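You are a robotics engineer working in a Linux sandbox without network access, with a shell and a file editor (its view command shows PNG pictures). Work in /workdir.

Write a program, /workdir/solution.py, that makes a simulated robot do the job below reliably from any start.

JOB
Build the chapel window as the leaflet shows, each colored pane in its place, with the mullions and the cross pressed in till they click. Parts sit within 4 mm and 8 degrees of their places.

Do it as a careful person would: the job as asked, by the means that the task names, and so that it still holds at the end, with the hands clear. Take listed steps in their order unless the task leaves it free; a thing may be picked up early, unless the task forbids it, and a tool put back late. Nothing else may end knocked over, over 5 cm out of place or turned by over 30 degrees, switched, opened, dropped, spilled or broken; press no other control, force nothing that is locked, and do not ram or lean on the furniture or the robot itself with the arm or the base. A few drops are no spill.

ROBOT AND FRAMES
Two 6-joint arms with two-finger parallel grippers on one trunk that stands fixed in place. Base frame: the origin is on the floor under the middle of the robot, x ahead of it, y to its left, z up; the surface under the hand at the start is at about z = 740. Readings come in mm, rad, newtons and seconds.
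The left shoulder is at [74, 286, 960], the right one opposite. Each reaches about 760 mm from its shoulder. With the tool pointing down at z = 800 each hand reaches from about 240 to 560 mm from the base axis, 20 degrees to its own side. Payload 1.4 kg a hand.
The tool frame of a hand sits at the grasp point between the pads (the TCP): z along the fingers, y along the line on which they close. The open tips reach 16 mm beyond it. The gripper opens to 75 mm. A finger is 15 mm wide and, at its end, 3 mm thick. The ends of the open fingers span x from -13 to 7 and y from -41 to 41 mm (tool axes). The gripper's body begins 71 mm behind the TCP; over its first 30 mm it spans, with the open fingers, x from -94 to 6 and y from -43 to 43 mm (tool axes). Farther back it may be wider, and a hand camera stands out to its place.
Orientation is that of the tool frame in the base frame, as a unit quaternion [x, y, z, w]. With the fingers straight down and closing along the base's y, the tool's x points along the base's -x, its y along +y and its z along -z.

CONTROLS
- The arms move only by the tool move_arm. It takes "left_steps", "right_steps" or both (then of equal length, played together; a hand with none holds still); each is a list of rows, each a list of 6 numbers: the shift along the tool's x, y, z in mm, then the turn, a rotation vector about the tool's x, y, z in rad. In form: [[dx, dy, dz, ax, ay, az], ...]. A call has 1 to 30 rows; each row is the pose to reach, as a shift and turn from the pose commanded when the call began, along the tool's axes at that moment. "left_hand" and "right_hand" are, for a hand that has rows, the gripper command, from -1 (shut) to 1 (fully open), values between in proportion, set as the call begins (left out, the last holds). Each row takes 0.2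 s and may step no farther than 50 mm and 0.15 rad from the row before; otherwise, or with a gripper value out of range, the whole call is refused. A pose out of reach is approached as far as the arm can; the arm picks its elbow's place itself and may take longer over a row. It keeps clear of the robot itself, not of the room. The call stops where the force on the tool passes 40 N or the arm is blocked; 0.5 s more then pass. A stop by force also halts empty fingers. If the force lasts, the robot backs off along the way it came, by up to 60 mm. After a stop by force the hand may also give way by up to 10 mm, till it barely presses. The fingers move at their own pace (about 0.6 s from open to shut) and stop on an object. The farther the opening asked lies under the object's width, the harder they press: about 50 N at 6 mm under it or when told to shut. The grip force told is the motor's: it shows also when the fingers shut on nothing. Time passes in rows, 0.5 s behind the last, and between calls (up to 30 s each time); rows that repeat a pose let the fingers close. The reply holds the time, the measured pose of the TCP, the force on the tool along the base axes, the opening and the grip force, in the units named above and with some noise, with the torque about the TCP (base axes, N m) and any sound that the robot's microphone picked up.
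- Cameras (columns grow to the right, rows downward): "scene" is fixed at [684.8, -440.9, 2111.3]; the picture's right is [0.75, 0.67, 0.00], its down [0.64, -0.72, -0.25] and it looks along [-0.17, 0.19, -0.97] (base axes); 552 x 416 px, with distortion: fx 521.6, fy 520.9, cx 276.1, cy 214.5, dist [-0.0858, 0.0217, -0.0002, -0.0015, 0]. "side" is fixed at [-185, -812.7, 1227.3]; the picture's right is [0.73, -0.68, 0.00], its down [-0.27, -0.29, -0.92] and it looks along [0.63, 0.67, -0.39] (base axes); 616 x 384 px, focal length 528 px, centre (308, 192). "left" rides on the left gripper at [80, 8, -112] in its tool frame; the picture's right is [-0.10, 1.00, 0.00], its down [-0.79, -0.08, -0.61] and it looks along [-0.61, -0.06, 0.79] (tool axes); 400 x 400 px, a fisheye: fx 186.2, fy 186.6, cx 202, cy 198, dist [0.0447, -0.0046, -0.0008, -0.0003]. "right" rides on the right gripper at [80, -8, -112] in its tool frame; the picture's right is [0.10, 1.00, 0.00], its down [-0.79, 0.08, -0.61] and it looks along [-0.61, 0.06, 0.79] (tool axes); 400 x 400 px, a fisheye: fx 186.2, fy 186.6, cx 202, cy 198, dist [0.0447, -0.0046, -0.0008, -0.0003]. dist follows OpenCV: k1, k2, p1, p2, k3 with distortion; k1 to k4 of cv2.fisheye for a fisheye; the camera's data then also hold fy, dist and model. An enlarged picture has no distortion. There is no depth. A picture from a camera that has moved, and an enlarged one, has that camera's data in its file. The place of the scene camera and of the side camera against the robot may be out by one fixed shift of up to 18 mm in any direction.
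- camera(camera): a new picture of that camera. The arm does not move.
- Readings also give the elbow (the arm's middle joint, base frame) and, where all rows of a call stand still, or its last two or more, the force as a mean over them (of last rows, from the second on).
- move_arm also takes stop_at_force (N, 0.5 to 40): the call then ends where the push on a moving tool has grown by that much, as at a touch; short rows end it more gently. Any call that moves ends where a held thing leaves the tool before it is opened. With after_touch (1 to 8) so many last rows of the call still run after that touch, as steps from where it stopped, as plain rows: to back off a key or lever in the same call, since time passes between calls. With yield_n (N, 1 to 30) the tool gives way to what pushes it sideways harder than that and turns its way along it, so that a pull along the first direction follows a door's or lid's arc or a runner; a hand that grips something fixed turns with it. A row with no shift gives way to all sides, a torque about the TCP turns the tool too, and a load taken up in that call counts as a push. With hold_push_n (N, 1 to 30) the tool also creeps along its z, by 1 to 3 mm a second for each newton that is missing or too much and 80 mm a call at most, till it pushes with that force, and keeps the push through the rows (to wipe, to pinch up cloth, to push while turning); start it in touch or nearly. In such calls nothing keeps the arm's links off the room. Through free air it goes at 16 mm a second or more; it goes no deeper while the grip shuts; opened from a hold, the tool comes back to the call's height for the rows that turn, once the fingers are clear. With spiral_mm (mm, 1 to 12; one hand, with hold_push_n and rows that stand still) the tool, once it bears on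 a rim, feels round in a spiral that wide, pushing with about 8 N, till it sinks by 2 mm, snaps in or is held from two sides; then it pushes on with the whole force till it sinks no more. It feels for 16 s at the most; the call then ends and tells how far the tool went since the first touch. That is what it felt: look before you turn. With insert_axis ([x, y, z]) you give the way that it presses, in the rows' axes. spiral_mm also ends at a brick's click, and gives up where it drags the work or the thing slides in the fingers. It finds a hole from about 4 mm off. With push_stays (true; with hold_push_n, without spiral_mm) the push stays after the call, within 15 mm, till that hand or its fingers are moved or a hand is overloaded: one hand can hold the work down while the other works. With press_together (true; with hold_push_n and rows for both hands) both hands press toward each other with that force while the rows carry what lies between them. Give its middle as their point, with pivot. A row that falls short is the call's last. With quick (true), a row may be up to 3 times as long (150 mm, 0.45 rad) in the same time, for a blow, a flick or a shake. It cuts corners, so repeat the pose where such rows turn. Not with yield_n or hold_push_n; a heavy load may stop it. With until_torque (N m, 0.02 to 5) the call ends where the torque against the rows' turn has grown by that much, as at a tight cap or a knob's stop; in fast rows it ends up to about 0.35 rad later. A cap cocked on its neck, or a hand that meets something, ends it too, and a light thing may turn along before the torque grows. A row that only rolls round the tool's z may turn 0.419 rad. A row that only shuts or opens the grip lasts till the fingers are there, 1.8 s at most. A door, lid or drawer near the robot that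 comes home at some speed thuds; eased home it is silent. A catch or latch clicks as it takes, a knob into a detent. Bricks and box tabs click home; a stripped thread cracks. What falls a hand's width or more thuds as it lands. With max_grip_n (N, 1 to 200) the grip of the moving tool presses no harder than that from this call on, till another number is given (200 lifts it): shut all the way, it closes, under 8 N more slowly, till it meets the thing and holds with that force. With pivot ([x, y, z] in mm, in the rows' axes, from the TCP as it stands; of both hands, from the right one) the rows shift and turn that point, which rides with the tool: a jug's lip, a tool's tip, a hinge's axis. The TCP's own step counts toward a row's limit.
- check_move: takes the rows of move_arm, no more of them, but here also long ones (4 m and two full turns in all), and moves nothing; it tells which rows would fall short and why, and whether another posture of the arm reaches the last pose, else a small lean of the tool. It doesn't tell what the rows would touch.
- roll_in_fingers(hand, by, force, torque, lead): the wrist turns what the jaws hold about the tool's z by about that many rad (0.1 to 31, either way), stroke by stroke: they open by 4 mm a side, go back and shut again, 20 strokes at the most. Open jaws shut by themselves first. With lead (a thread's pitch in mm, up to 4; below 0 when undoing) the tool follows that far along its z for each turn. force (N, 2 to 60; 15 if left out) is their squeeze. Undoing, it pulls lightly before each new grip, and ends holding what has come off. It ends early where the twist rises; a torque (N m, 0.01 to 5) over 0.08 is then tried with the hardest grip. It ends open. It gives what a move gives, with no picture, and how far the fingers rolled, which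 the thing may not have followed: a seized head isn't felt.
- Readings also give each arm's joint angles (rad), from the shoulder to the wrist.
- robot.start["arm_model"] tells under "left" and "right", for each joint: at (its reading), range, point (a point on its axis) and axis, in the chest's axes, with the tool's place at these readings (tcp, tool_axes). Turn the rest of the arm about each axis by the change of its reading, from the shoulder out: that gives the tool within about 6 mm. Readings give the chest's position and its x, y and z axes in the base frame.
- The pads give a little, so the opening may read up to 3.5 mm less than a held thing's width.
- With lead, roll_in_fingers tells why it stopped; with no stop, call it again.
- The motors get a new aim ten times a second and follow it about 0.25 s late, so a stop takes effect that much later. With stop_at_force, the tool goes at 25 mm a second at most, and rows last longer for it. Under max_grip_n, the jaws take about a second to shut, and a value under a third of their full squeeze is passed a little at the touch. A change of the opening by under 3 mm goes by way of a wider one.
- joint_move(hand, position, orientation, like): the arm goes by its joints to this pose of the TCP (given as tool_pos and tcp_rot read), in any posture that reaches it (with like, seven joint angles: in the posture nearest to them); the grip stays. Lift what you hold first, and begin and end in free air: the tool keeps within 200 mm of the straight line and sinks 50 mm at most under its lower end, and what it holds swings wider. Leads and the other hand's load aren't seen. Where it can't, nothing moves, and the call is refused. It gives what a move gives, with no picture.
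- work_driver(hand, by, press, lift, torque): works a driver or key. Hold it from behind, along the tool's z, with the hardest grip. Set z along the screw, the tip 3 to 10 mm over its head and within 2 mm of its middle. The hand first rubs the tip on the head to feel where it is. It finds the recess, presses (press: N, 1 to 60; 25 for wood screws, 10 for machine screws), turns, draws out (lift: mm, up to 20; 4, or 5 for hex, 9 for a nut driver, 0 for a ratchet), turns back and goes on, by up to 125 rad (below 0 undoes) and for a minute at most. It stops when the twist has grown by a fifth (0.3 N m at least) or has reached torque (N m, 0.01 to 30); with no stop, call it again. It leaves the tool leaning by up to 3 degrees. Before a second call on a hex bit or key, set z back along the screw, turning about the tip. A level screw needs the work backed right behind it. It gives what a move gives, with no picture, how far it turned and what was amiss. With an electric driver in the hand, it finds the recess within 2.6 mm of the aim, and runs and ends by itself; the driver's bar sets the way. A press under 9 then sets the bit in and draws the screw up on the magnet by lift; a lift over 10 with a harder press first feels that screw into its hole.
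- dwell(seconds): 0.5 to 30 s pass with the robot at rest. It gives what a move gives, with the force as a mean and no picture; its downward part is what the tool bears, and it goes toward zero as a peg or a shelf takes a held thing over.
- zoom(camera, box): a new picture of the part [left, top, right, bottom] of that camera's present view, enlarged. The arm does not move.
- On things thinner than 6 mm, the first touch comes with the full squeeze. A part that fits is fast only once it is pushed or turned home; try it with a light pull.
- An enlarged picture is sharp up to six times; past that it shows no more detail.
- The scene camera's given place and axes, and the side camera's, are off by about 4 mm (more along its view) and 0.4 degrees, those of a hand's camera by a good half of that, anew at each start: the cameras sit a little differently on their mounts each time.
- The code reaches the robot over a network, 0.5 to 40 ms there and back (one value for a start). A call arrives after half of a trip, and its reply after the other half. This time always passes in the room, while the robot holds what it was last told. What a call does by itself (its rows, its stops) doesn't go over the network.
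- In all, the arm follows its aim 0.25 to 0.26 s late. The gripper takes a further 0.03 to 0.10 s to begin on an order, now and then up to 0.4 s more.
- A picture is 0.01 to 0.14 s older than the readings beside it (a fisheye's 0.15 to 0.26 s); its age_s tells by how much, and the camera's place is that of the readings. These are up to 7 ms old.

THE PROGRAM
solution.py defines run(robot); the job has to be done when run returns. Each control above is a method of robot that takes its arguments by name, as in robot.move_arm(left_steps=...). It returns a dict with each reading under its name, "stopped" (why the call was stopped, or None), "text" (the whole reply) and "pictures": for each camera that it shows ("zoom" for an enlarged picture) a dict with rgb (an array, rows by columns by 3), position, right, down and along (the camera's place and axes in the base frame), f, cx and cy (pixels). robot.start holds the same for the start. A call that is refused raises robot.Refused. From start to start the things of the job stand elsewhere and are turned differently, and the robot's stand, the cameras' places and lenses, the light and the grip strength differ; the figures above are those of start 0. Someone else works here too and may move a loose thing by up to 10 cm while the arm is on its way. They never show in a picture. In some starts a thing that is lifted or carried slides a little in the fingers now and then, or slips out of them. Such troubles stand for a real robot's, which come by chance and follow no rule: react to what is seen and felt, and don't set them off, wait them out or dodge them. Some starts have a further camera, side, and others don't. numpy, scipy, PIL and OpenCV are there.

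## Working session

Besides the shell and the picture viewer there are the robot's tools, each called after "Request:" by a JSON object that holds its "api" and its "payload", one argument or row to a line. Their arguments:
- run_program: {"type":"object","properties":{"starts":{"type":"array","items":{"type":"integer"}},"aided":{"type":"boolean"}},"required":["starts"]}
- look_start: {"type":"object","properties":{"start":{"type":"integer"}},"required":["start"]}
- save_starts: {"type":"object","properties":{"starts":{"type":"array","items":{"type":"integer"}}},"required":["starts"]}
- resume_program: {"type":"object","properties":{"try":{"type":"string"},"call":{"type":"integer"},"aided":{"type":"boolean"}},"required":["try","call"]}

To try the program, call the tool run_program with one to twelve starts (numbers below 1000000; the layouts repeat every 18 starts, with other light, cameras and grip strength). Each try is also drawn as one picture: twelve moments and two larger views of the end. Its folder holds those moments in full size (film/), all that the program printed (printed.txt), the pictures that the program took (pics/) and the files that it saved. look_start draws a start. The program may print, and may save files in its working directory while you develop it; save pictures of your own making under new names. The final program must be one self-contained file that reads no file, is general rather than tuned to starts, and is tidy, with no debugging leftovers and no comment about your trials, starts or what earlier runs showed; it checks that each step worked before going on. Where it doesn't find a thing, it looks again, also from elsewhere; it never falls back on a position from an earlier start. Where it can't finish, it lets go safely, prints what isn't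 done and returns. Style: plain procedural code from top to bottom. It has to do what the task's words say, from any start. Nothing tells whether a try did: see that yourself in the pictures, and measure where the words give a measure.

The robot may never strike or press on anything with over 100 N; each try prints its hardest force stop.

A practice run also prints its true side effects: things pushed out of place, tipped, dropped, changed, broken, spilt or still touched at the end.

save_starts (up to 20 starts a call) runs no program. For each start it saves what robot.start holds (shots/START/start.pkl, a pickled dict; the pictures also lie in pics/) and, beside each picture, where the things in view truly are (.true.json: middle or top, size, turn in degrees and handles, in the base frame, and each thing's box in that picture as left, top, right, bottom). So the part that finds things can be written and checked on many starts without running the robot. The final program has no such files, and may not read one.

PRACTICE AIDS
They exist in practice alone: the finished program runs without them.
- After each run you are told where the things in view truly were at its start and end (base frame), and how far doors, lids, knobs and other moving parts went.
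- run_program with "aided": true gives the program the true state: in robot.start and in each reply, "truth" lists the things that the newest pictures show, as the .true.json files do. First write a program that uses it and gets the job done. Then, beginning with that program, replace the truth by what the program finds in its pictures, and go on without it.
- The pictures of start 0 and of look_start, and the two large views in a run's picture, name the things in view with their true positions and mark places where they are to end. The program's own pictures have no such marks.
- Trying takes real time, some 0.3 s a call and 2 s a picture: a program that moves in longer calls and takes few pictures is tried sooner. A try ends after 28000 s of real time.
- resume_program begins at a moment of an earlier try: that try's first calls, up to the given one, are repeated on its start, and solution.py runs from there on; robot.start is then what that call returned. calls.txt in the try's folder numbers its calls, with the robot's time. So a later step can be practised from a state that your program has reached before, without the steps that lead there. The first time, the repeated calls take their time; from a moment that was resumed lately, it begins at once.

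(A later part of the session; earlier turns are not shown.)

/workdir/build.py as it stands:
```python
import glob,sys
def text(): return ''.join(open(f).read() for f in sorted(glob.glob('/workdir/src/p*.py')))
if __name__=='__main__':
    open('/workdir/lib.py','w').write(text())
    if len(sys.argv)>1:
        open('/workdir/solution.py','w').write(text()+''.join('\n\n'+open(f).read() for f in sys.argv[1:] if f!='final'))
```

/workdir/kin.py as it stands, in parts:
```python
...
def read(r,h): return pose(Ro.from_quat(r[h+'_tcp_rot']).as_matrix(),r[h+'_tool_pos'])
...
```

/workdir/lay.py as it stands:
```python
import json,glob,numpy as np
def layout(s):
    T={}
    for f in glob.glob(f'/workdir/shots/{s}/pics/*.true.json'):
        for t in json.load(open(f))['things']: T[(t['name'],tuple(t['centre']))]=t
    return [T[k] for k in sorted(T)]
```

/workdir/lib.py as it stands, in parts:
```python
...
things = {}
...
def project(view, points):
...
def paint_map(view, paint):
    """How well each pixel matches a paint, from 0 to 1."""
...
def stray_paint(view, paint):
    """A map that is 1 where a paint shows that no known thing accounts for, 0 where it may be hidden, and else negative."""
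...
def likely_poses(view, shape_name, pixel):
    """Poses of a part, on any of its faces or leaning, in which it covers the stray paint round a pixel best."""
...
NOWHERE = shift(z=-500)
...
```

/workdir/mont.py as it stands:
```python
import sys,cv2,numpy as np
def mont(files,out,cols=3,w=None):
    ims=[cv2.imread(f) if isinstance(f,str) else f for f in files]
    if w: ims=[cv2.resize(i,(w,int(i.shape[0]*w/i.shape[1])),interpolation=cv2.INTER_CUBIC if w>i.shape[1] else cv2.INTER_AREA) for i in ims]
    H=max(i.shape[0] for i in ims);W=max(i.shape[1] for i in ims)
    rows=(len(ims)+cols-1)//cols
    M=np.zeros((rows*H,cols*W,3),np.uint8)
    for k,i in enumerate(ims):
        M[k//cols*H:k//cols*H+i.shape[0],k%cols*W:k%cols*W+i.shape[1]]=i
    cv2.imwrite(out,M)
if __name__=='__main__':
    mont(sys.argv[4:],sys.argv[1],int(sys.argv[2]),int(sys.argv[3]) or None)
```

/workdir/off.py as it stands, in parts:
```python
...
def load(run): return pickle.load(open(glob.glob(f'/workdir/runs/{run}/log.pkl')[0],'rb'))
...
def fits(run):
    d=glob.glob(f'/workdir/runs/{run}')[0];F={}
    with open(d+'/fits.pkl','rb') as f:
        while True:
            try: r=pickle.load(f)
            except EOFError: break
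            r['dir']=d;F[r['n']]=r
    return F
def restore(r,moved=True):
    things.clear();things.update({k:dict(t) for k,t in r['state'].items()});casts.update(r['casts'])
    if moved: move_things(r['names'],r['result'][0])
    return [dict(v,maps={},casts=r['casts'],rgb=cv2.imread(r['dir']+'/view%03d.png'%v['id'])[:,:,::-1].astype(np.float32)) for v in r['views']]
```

View /workdir/v/a.png

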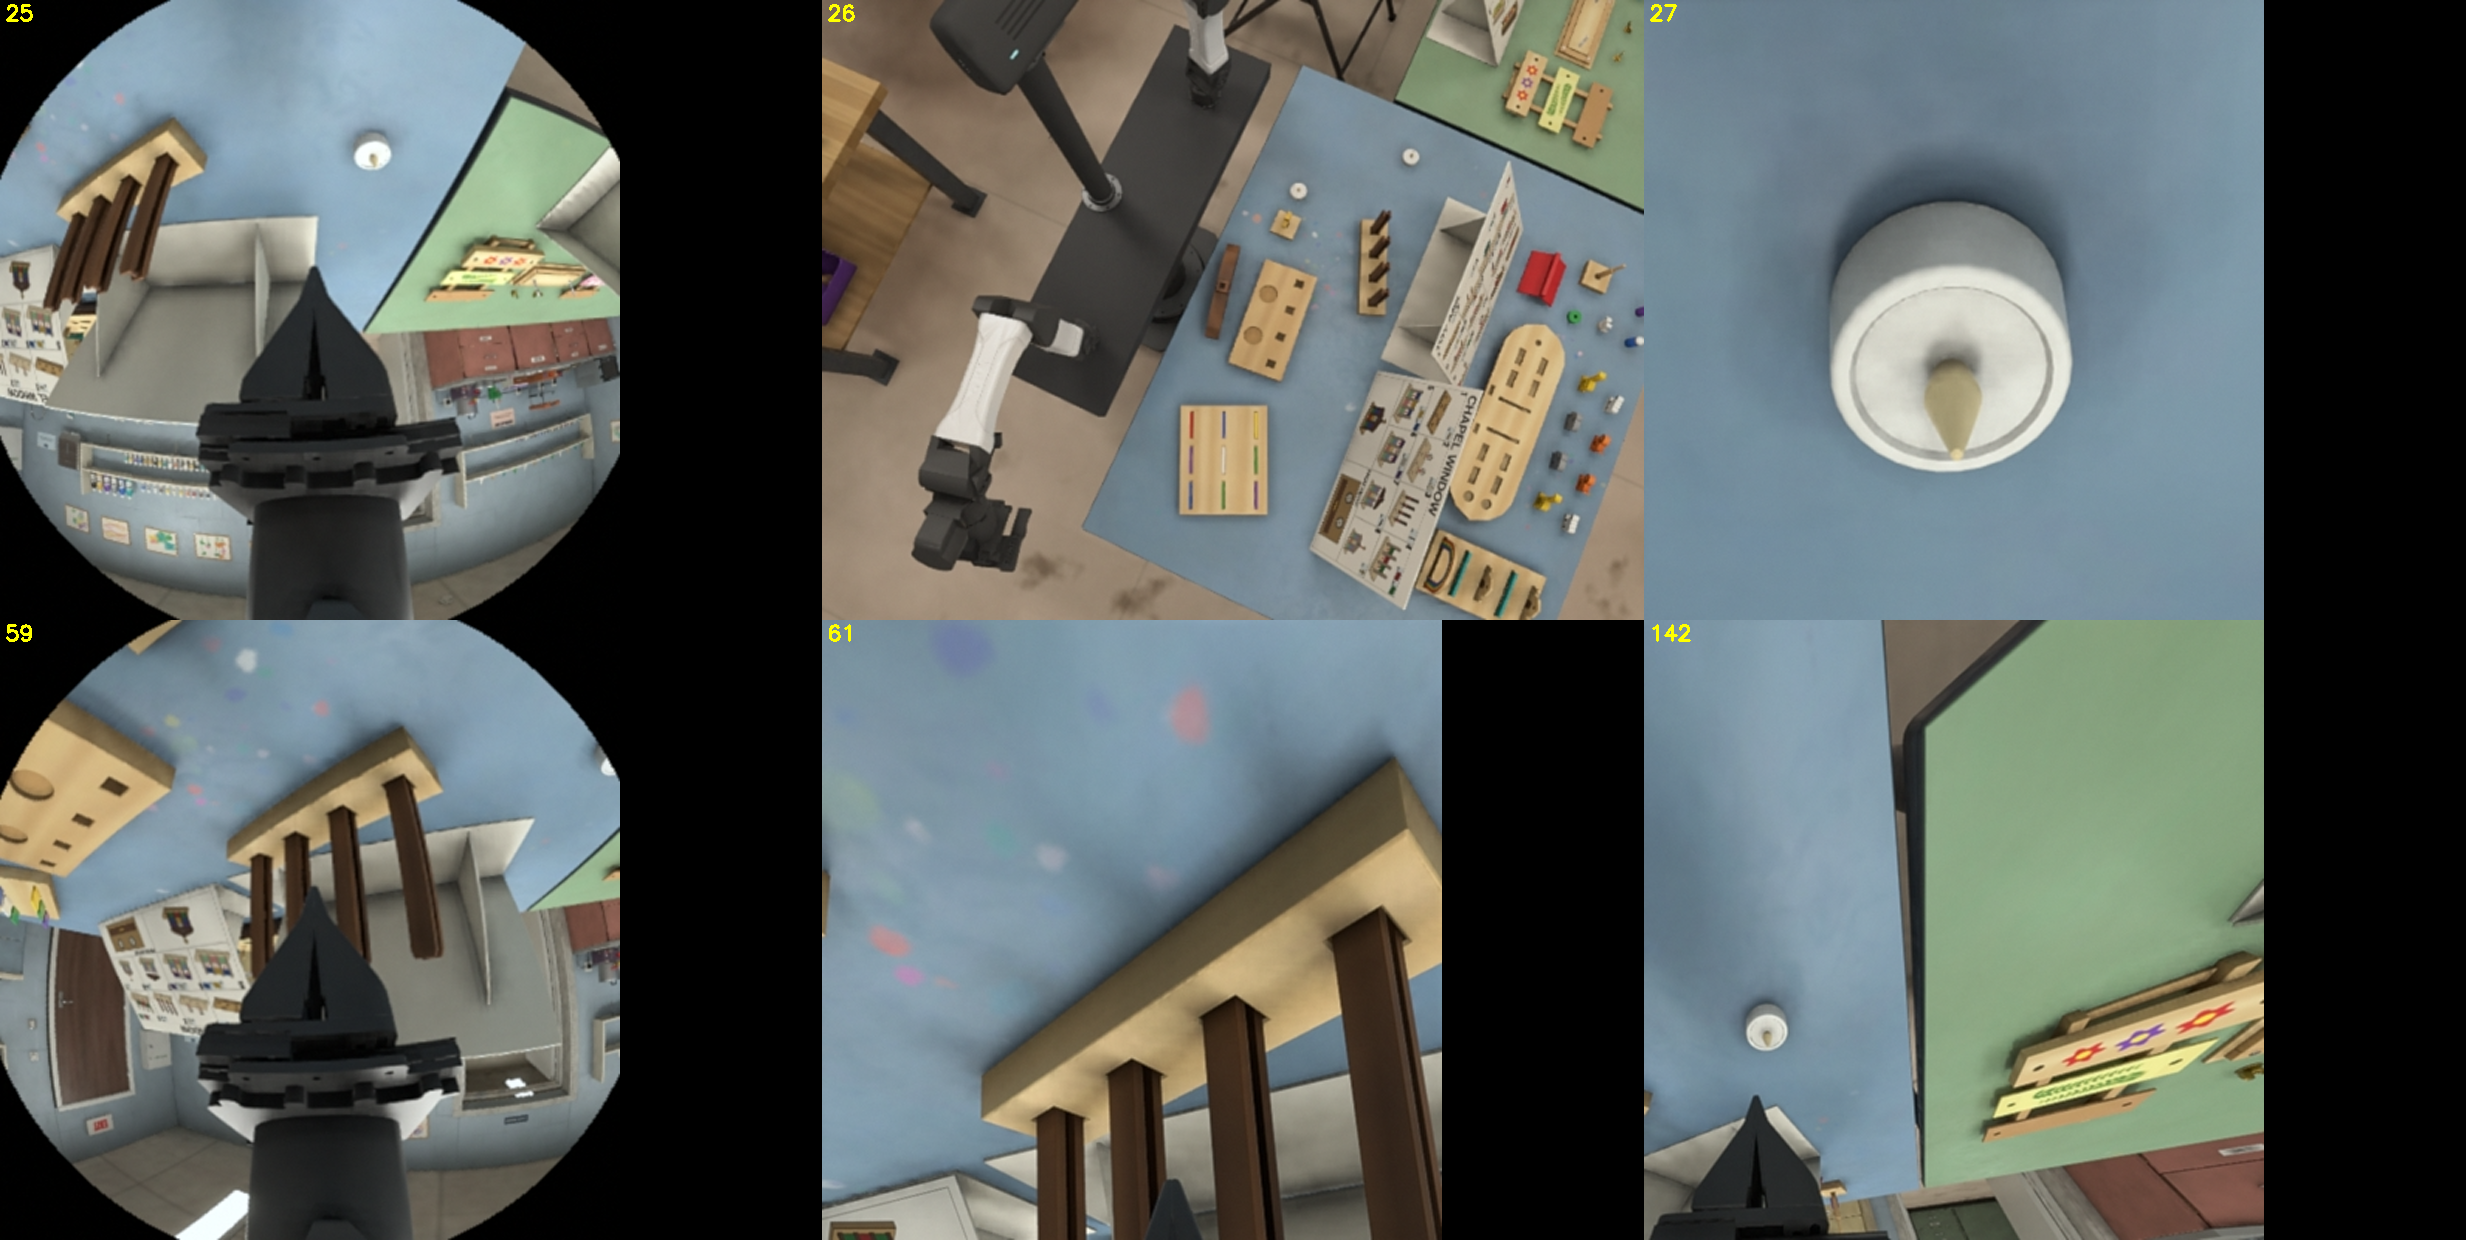

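```bash
cd /workdir && cat > t43.py <<'E'
exec(open('off.py').read())
F=fits('030_start29');r=F[27];V=restore(r,False);z=V[0];name='light 1'
print(things[name]['pose'].round(1));things[name]['pose']=NOWHERE
s=stray_paint(z,'white');w=paint_map(z,'white')
cv2.imwrite('v/a.png',np.hstack([z['rgb'][:,:,::-1],np.dstack([w*255]*3),np.dstack([(s+1)*127]*3)]).astype(np.uint8))
print(z['rgb'].shape,z['focal'],z['pose'].round(2))
P=likely_poses(z,'light',np.array([200.,215]))
for p in P[:6]: print(p[:3,3],p[2,:3],project(z,p[:3,3]))
for n in range(27,43): print(F[n]['state'][name]['pose'][:3,3],F[n]['state'][name]['pose'][2,:3],F[n]['result'][1])
E
python3 t43.py
```

```text
[[ -0.2  -0.9  -0.3 471.6]
 [  0.9  -0.3   0.2 400.5]
 [ -0.3  -0.2   0.9 825.8]
 [  0.    0.    0.    1. ]]
(400, 400, 3) [925.4 925.4] [[ -0.15   0.53   0.83 389.68]
 [  0.99   0.05   0.14 381.54]
 [  0.03   0.85  -0.53 949.51]
 [  0.     0.     0.     1.  ]]
[506.189 406.447 784.615] [0.464 0.226 0.856] [181.5   221.043]
[504.2   408.365 783.123] [-0.053  0.491  0.87 ] [192.081 208.945]
[501.19  405.129 786.666] [-0.446  0.65  -0.615] [179.289 204.896]
[502.43  410.958 786.561] [-0.767  0.156  0.622] [207.089 213.325]
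[508.521 414.37  784.753] [-0.738 -0.587  0.332] [217.531 235.458]
[502.582 406.406 785.313] [-0.357  0.671 -0.651] [184.264 207.561]
[471.605 400.536 825.774] [-0.274 -0.231  0.934] 0.0
[475.624 400.324 831.48 ] [ 0.162  0.409 -0.898] 0.0
[453.809 405.454 848.649] [ 0.131 -0.989  0.061] 0.013157894736842105
[477.557 406.218 818.863] [ 0.324 -0.227  0.918] 0.0
[468.829 395.951 829.438] [-0.644  0.252  0.723] 0.0
[475.424 398.276 828.589] [ 0.631 -0.264 -0.729] 0.0
[476.876 400.108 829.836] [ 0.244  0.384 -0.891] 0.0
[479.725 401.29  815.784] [-0.44  -0.231  0.868] 0.0
[474.028 397.657 826.119] [ 0.38  -0.734 -0.563] 0.0
[468.387 399.131 828.852] [-0.063 -0.859 -0.508] 0.0
[483.252 409.037 816.355] [0.608 0.345 0.715] 0.0
[480.102 407.142 820.982] [0.71  0.143 0.69 ] 0.0
[466.916 404.019 842.35 ] [ 0.051 -0.133 -0.99 ] 0.0
[474.246 397.666 823.679] [-0.13  -0.804 -0.581] 0.0
[476.192 400.948 828.307] [ 0.032  0.521 -0.853] 0.0
[456.463 403.401 842.884] [-0.011  0.57   0.822] 0.0
```

View /workdir/v/a.png

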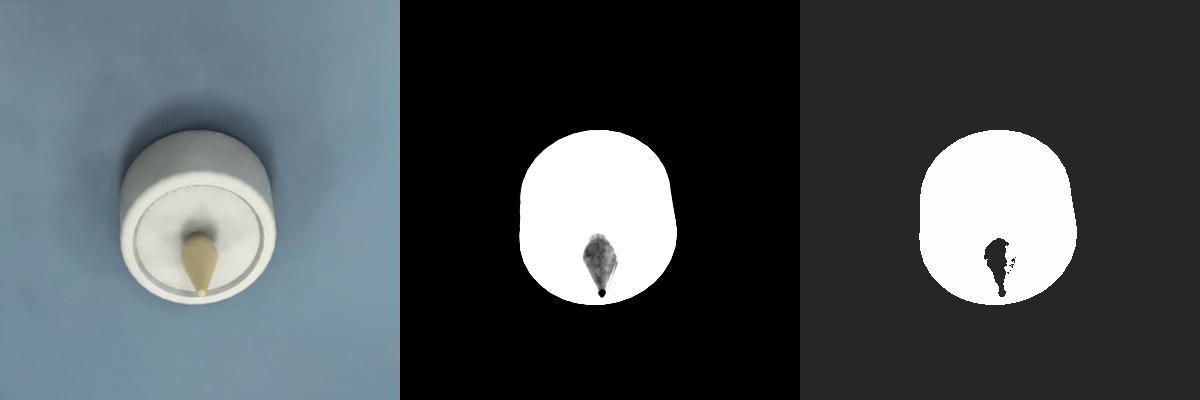

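```bash
cd /workdir && cat > t44.py <<'E'
exec(open('off.py').read())
S=[]
for run in ('030_start20','030_start22','030_start25','030_start29'):
    F=fits(run);seen={}
    for n,r in F.items():
        if r['spread'].shape==(6,6) and np.allclose(np.diag(r['spread']),[5,5,10,.15,.15,.1]):
            seen.setdefault(r['views'][0]['id'],[]).append(r)
    for id,rs in seen.items():
        r=rs[0];S.append((run,r,max(x['result'][1] for x in rs)))
pickle.dump(S,open('zooms.pkl','wb'));print(len(S))
import collections
print(collections.Counter((s[0][-2:],s[1]['state'][s[1]['names'][0]]['shape']) for s in S))
ims=[];keep=[]
for k,(run,r,f) in enumerate(S):
    v=restore(r,False)[0];name=r['names'][0]
    if v['focal'][0]<350: continue
    im=cv2.resize(v['rgb'][:,:,::-1].astype(np.uint8),(160,160),interpolation=cv2.INTER_AREA)
    cv2.putText(im,'%d %s %.2f'%(k,things[name]['shape'][:5],f),(2,12),0,.42,(0,255,255),1);ims.append(im)
print(len(ims));mont(ims[:112],'v/a.png',14)
E
python3 t44.py
```

```text
435
Counter({('20', 'light'): 94, ('29', 'light'): 86, ('25', 'light'): 85, ('25', 'gable'): 68, ('29', 'mullion'): 50, ('25', 'yellow pane'): 20, ('22', 'cross'): 12, ('25', 'cross'): 5, ('25', 'red pane'): 4, ('20', 'mullion'): 3, ('22', 'mullion'): 3, ('20', 'green pane'): 2, ('22', 'red pane'): 2, ('29', 'white pane'): 1})
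252
```

View /workdir/v/a.png

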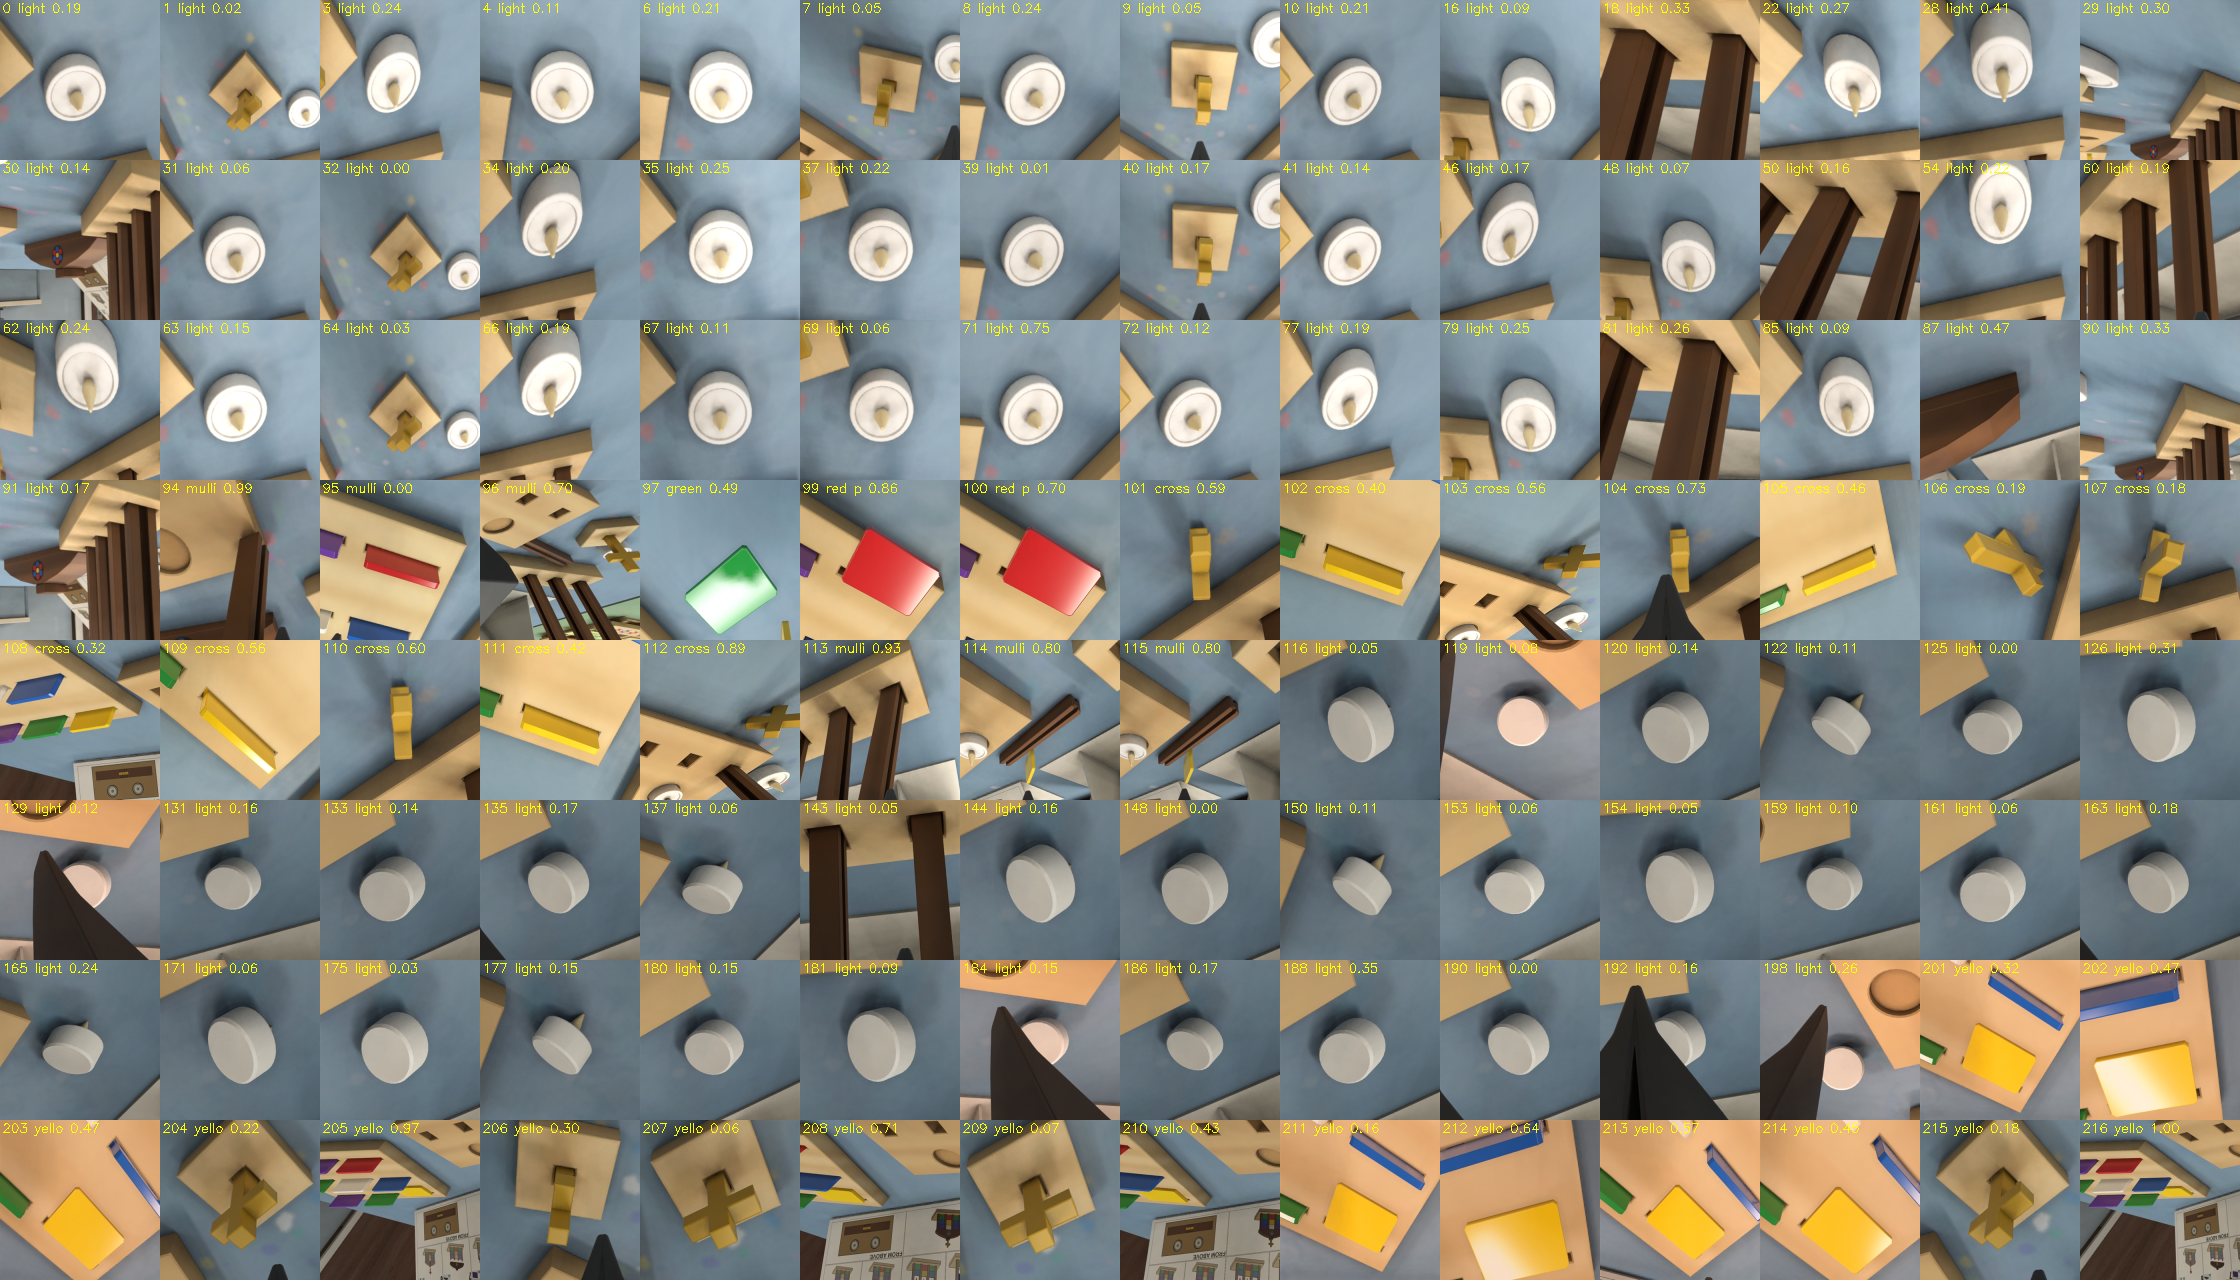

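```bash
cd /workdir && cat > t45.py <<'E'
exec(open('off.py').read())
S=pickle.load(open('zooms.pkl','rb'));ims=[]
for k,(run,r,f) in enumerate(S):
    if k<217: continue
    v=restore(r,False)[0];name=r['names'][0]
    if things[name]['shape']=='light' and k%4: continue
    if things[name]['shape']=='gable' and k%2: continue
    im=cv2.resize(v['rgb'][:,:,::-1].astype(np.uint8),(150,150),interpolation=cv2.INTER_AREA)
    cv2.putText(im,'%d %s %.2f'%(k,things[name]['shape'][:5],f),(2,12),0,.42,(0,255,255),1);ims.append(im)
print(len(ims));mont(ims[:112],'v/a.png',14)
E
python3 t45.py; for s in 20 22 25 29; do echo == $s; grep -E "JOB|DROP|FOUND|RESULT|TROUBLE|=====" runs/030_start$s/dev.txt | grep -v injected | sed -E 's/ [0-9]+s\]/]/; s/\| missing.*//; s/(TRUTH|RESULT [a-z]+ ?[0-9]? (True|False)).{0,0}(.{0,0}).*/\1/' | cut -c1-100 | uniq -f1 | tr '\n' ';' | cut -c1-2300; echo; done
```

```text
119
== 20
[32] JOB light 1 light;[32] ===== light 1 light -> plinth left 38 tilt 24 cost 0.03;[46] DROP light 1 [486. 323. 909.];[163] TROUBLE light 1 was not found ;[388] RESULT light 1 False;[389] JOB pane 3 yellow pane;[389] ===== pane 3 yellow pane -> [325.  31.] right 56 tilt 24 cost 0.03;[403] DROP pane 3 [ 521. -187.  796.];[418] FOUND pane 3 [ 517. -188.  768.] [-0. -0. -1.] 93 TRUTH;[418] ===== pane 3 yellow pane -> [325.  31.] right 56 tilt 156 cost 0.53;[443] RESULT pane 3 True;[443] JOB mullion 1 mullion;[443] ===== mullion 1 mullion -> plinth left 16 tilt 40 cost 0.31;[461] DROP mullion 1 [512. 141. 882.];[504] FOUND mullion 1 [533. 223. 748.] [ 1. -0. -0.] 72 TRUTH;[505] TROUBLE no hand can take a mullion to its place ;[517] FOUND mullion 1 [533. 225. 748.] [ 1. -0. -0.] 4 TRUTH;[518] TROUBLE no hand can take a mullion to its place ;[530] FOUND mullion 1 [533. 224.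 748.] [ 1. -0. -0.] 15 TRUTH;[531] TROUBLE no hand can take a mullion to its place ;[536] RESULT mullion 1 False;[537] JOB cross cross;[537] ===== cross cross -> [324. 100.] left 38 tilt 24 cost 0.13;[546] DROP cross [456. 258. 780.];[569] RESULT cross True;[570] JOB pane 4 green pane;[570] ===== pane 4 green pane -> [325. -54.] right 56 tilt 24 cost 0.03;[586] DROP pane 4 [ 449. -222.  931.];[613] FOUND pane 4 [327. -31. 743.] [ 0. -1.  0.] 179 TRUTH;[614] ===== pane 4 green pane -> [ 469. -453.] right 56 tilt 48 cost 9.30;[639] ===== pane 4 green pane -> [325. -54.] right 56 tilt 24 cost 1.03;[664] RESULT pane 4 True;[664] JOB mullion 4 mullion;[664] ===== mullion 4 mullion -> plinth left 16 tilt 32 cost 0.31;[678] DROP mullion 4 [ 440. -115. 1006.];[684] TROUBLE the left arm does not reach ;[713] RESULT mullion 4 False;[714] JOB gable gable;[714] ===== gable gable -> [353. 304.] left 28 tilt 40 cost 1.05;[728] DROP gable [605.   5. 776.];[749] RESULT gable True;[750] JOB pane 6 blue pane;[750] ===== pane 6 blue pane -> [317. 153.] right 56 tilt 24 cost 1.01;[765] DROP pane 6 [ 619. -306. 1333.];[772] TROUBLE no hand gets a view of the place ;[785] RESULT pane 6 False;[785] JOB mullion 2 mullion;[785] ===== mullion 2 mullion -> plinth left 16 tilt 32 cost 0.25;[806] DROP mullion 2 [596. 248. 821.];[836] RESULT mullion 2 True;

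== 22
[38] JOB light 1 light;[38] ===== light 1 light -> plinth left 38 tilt 24 cost 0.04;[54] DROP light 1 [437. 301. 800.];[69] FOUND light 1 [434. 300. 758.] [-0. -0.  1.] -1 TRUTH;[69] ===== light 1 light -> plinth left 38 tilt 24 cost 0.54;[106] RESULT light 1 True;[107] JOB pane 9 red pane;[107] ===== pane 9 red pane -> [341. -57.] right 56 tilt 0 cost 0.38;[122] DROP pane 9 [ 315. -212.  813.];[145] FOUND pane 9 [ 306. -203.  759.] [ 0.01  0.98 -0.21] -97 TRUTH;[146] TROUBLE no hand can take a red pane to its place ;[168] FOUND pane 9 [ 308. -202.  746.] [ 0.34 -0.87  0.36] -103 TRUTH;[169] TROUBLE no hand can take a red pane to its place ;[181] FOUND pane 9 [ 306. -205.  755.] [ 0.1   0.96 -0.26] -98 TRUTH;[182] TROUBLE no hand can take a red pane to its place ;[187] RESULT pane 9 False;[187] JOB mullion 1 mullion;[187] ===== mullion 1 mullion -> plinth left 16 tilt 24 cost 0.07;[198] DROP mullion 1 [547. 200. 832.];[223] RESULT mullion 1 True;[224] JOB cross cross;[224] ===== cross cross -> [353. -43.] left 10 tilt 24 cost 0.03;[239] DROP cross [340.  96. 930.];[341] TROUBLE cross was not found ;[373] FOUND cross [380.  66. 766.] [-0.75 -0.01 -0.67] 142 TRUTH;[374] TROUBLE no hand can take a cross to its place ;[386] FOUND cross [377.  63. 767.] [-0.75 -0.   -0.66] 141 TRUTH;[387] TROUBLE no hand can take a cross to its place ;[392] RESULT cross False;[393] JOB pane 3 yellow pane;[393] ===== pane 3 yellow pane -> [611.  15.] right 56 tilt 40 cost 1.41;[405] DROP pane 3 [ 454. -231.  768.];[427] RESULT pane 3 True;[427] JOB mullion 4 mullion;[427] ===== mullion 4 mullion -> plinth left 16 tilt 56 cost 0.59;[439] DROP mullion 4 [532. 369. 883.];[463] FOUND mullion 4 [528. 352. 802.] [ 0.13  0.01 -0.99] 112 TRUTH;[464] TROUBLE no hand can take a mullion to its place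 ;[476] FOUND mullion 4 [535. 358. 820.] [0.15 0.01 0.99] 94 TRUTH;[476] ===== mullion 4 mullion -> plinth left 16 tilt 56 cost 1.09;[506] TROUBLE the left arm stopped: out of reach ;[513] RESULT mullion 4 True;[514] JOB gable gable;[514] ===== gable gable -> [330. 284.] left 28 tilt 8 cost 0.24;[523] DROP gable [268. -10. 782.];[544] RESULT gable True;[545] JOB pane 2 green pane;[545] ===== pane 2 green pane -> [368. -51.] right 56 tilt 24 cost 0.12;[560] DROP pane 2 [ 417. -287.  825.];[575] FOUND

== 25
[34] JOB light 1 light;[34] ===== light 1 light -> plinth left 38 tilt 32 cost 0.17;[51] DROP light 1 [490.  45. 939.];[167] TROUBLE light 1 was not found ;[393] RESULT light 1 False;[394] JOB pane 3 yellow pane;[394] ===== pane 3 yellow pane -> [ 263. -169.] right 56 tilt 24 cost 0.03;[404] DROP pane 3 [ 488. -323.  798.];[481] TROUBLE pane 3 was not found ;[562] FOUND pane 3 [ 469. -312.  765.] [0. 1. 0.] -112 TRUTH;[563] TROUBLE no hand can take a yellow pane to its place ;[575] FOUND pane 3 [ 471. -318.  765.] [-0.  1.  0.] -113 TRUTH;[576] TROUBLE no hand can take a yellow pane to its place ;[581] RESULT pane 3 False;[581] JOB mullion 1 mullion;[581] ===== mullion 1 mullion -> plinth left 16 tilt 24 cost 0.03;[593] DROP mullion 1 [471. 221. 821.];[619] RESULT mullion 1 True;[620] JOB cross cross;[620] ===== cross cross -> [281.  93.] left 10 tilt 24 cost 0.03;[634] DROP cross [326. 168. 839.];[677] FOUND cross [325. 169. 789.] [-0.  0.  1.] -77 TRUTH;[677] ===== cross cross -> [281.  93.] left 10 tilt 24 cost 0.53;[708] RESULT cross True;[709] JOB pane 9 red pane;[709] ===== pane 9 red pane -> [ 301. -175.] right 56 tilt 16 cost 0.10;[724] DROP pane 9 [ 343. -225.  890.];[750] FOUND pane 9 [293. -87. 743.] [-0. -1.  0.] 179 TRUTH;[751] TROUBLE no hand can take a red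 pane to its place ;[774] FOUND pane 9 [293. -87. 743.] [0. 1. 0.] 179 TRUTH;[775] TROUBLE no hand can take a red pane to its place ;[787] FOUND pane 9 [295. -89. 743.] [-0.  1. -0.] 179 TRUTH;[788] TROUBLE no hand can take a red pane to its place ;[793] RESULT pane 9 False;[793] JOB mullion 4 mullion;[793] ===== mullion 4 mullion -> plinth left 16 tilt 32 cost 0.24;[807] DROP mullion 4 [475. 387. 842.];[840] RESULT mullion 4 True;[841] JOB gable gable;[841] ===== gable gable -> [565. 173.] left 28 tilt 16 cost 0.95;[854] DROP gable [246. -29. 857.];[965] TROUBLE gable was not found ;[1135] RESULT gable False;

== 29
[34] JOB light 1 light;[34] ===== light 1 light -> plinth left 38 tilt 24 cost 0.07;[47] DROP light 1 [514. 360. 831.];[152] TROUBLE light 1 was not found ;[369] RESULT light 1 False;[370] JOB pane 1 purple pane;[370] ===== pane 1 purple pane -> [ 311. -235.] right 56 tilt 24 cost 0.03;[387] DROP pane 1 [ 542. -440.  780.];[410] RESULT pane 1 True;[410] JOB mullion 1 mullion;[410] ===== mullion 1 mullion -> plinth right 16 tilt 56 cost 0.64;[426] DROP mullion 1 [588.  60. 855.];[480] FOUND mullion 1 [677. 102. 759.] [-0.98 -0.01  0.2 ] -158 TRUTH;[481] TROUBLE no hand can take a mullion to its place ;[585] TROUBLE mullion 1 was not found ;[701] RESULT mullion 1 False;[702] JOB cross cross;[702] ===== cross cross -> [271. 113.] left 10 tilt 24 cost 0.03;[716] DROP cross [339. 144. 781.];[742] RESULT cross True;[743] JOB pane 5 white pane;[743] ===== pane 5 white pane -> [531. -70.] right 56 tilt 24 cost 0.03;[757] DROP pane 5 [ 507. -319.  941.];[778] FOUND pane 5 [ 552. -295.  743.] [ 0. -1.  0.] -89 TRUTH;[779] TROUBLE no hand can take a white pane to its place ;[791] FOUND pane 5 [ 549. -295.  743.] [ 0. -1. -0.] -89 TRUTH;[792] TROUBLE no hand can take a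 white pane to its place ;[804] FOUND pane 5 [ 549. -294.  743.] [ 0. -1. -0.] -89 TRUTH;[805] TROUBLE no hand can take a white pane to its place ;[810] RESULT pane 5 False;[810] JOB mullion 4 mullion;[810] ===== mullion 4 mullion -> plinth left 16 tilt 24 cost 0.03;[827] DROP mullion 4 [524. 224. 846.];[885] RESULT mullion 4 True;
```

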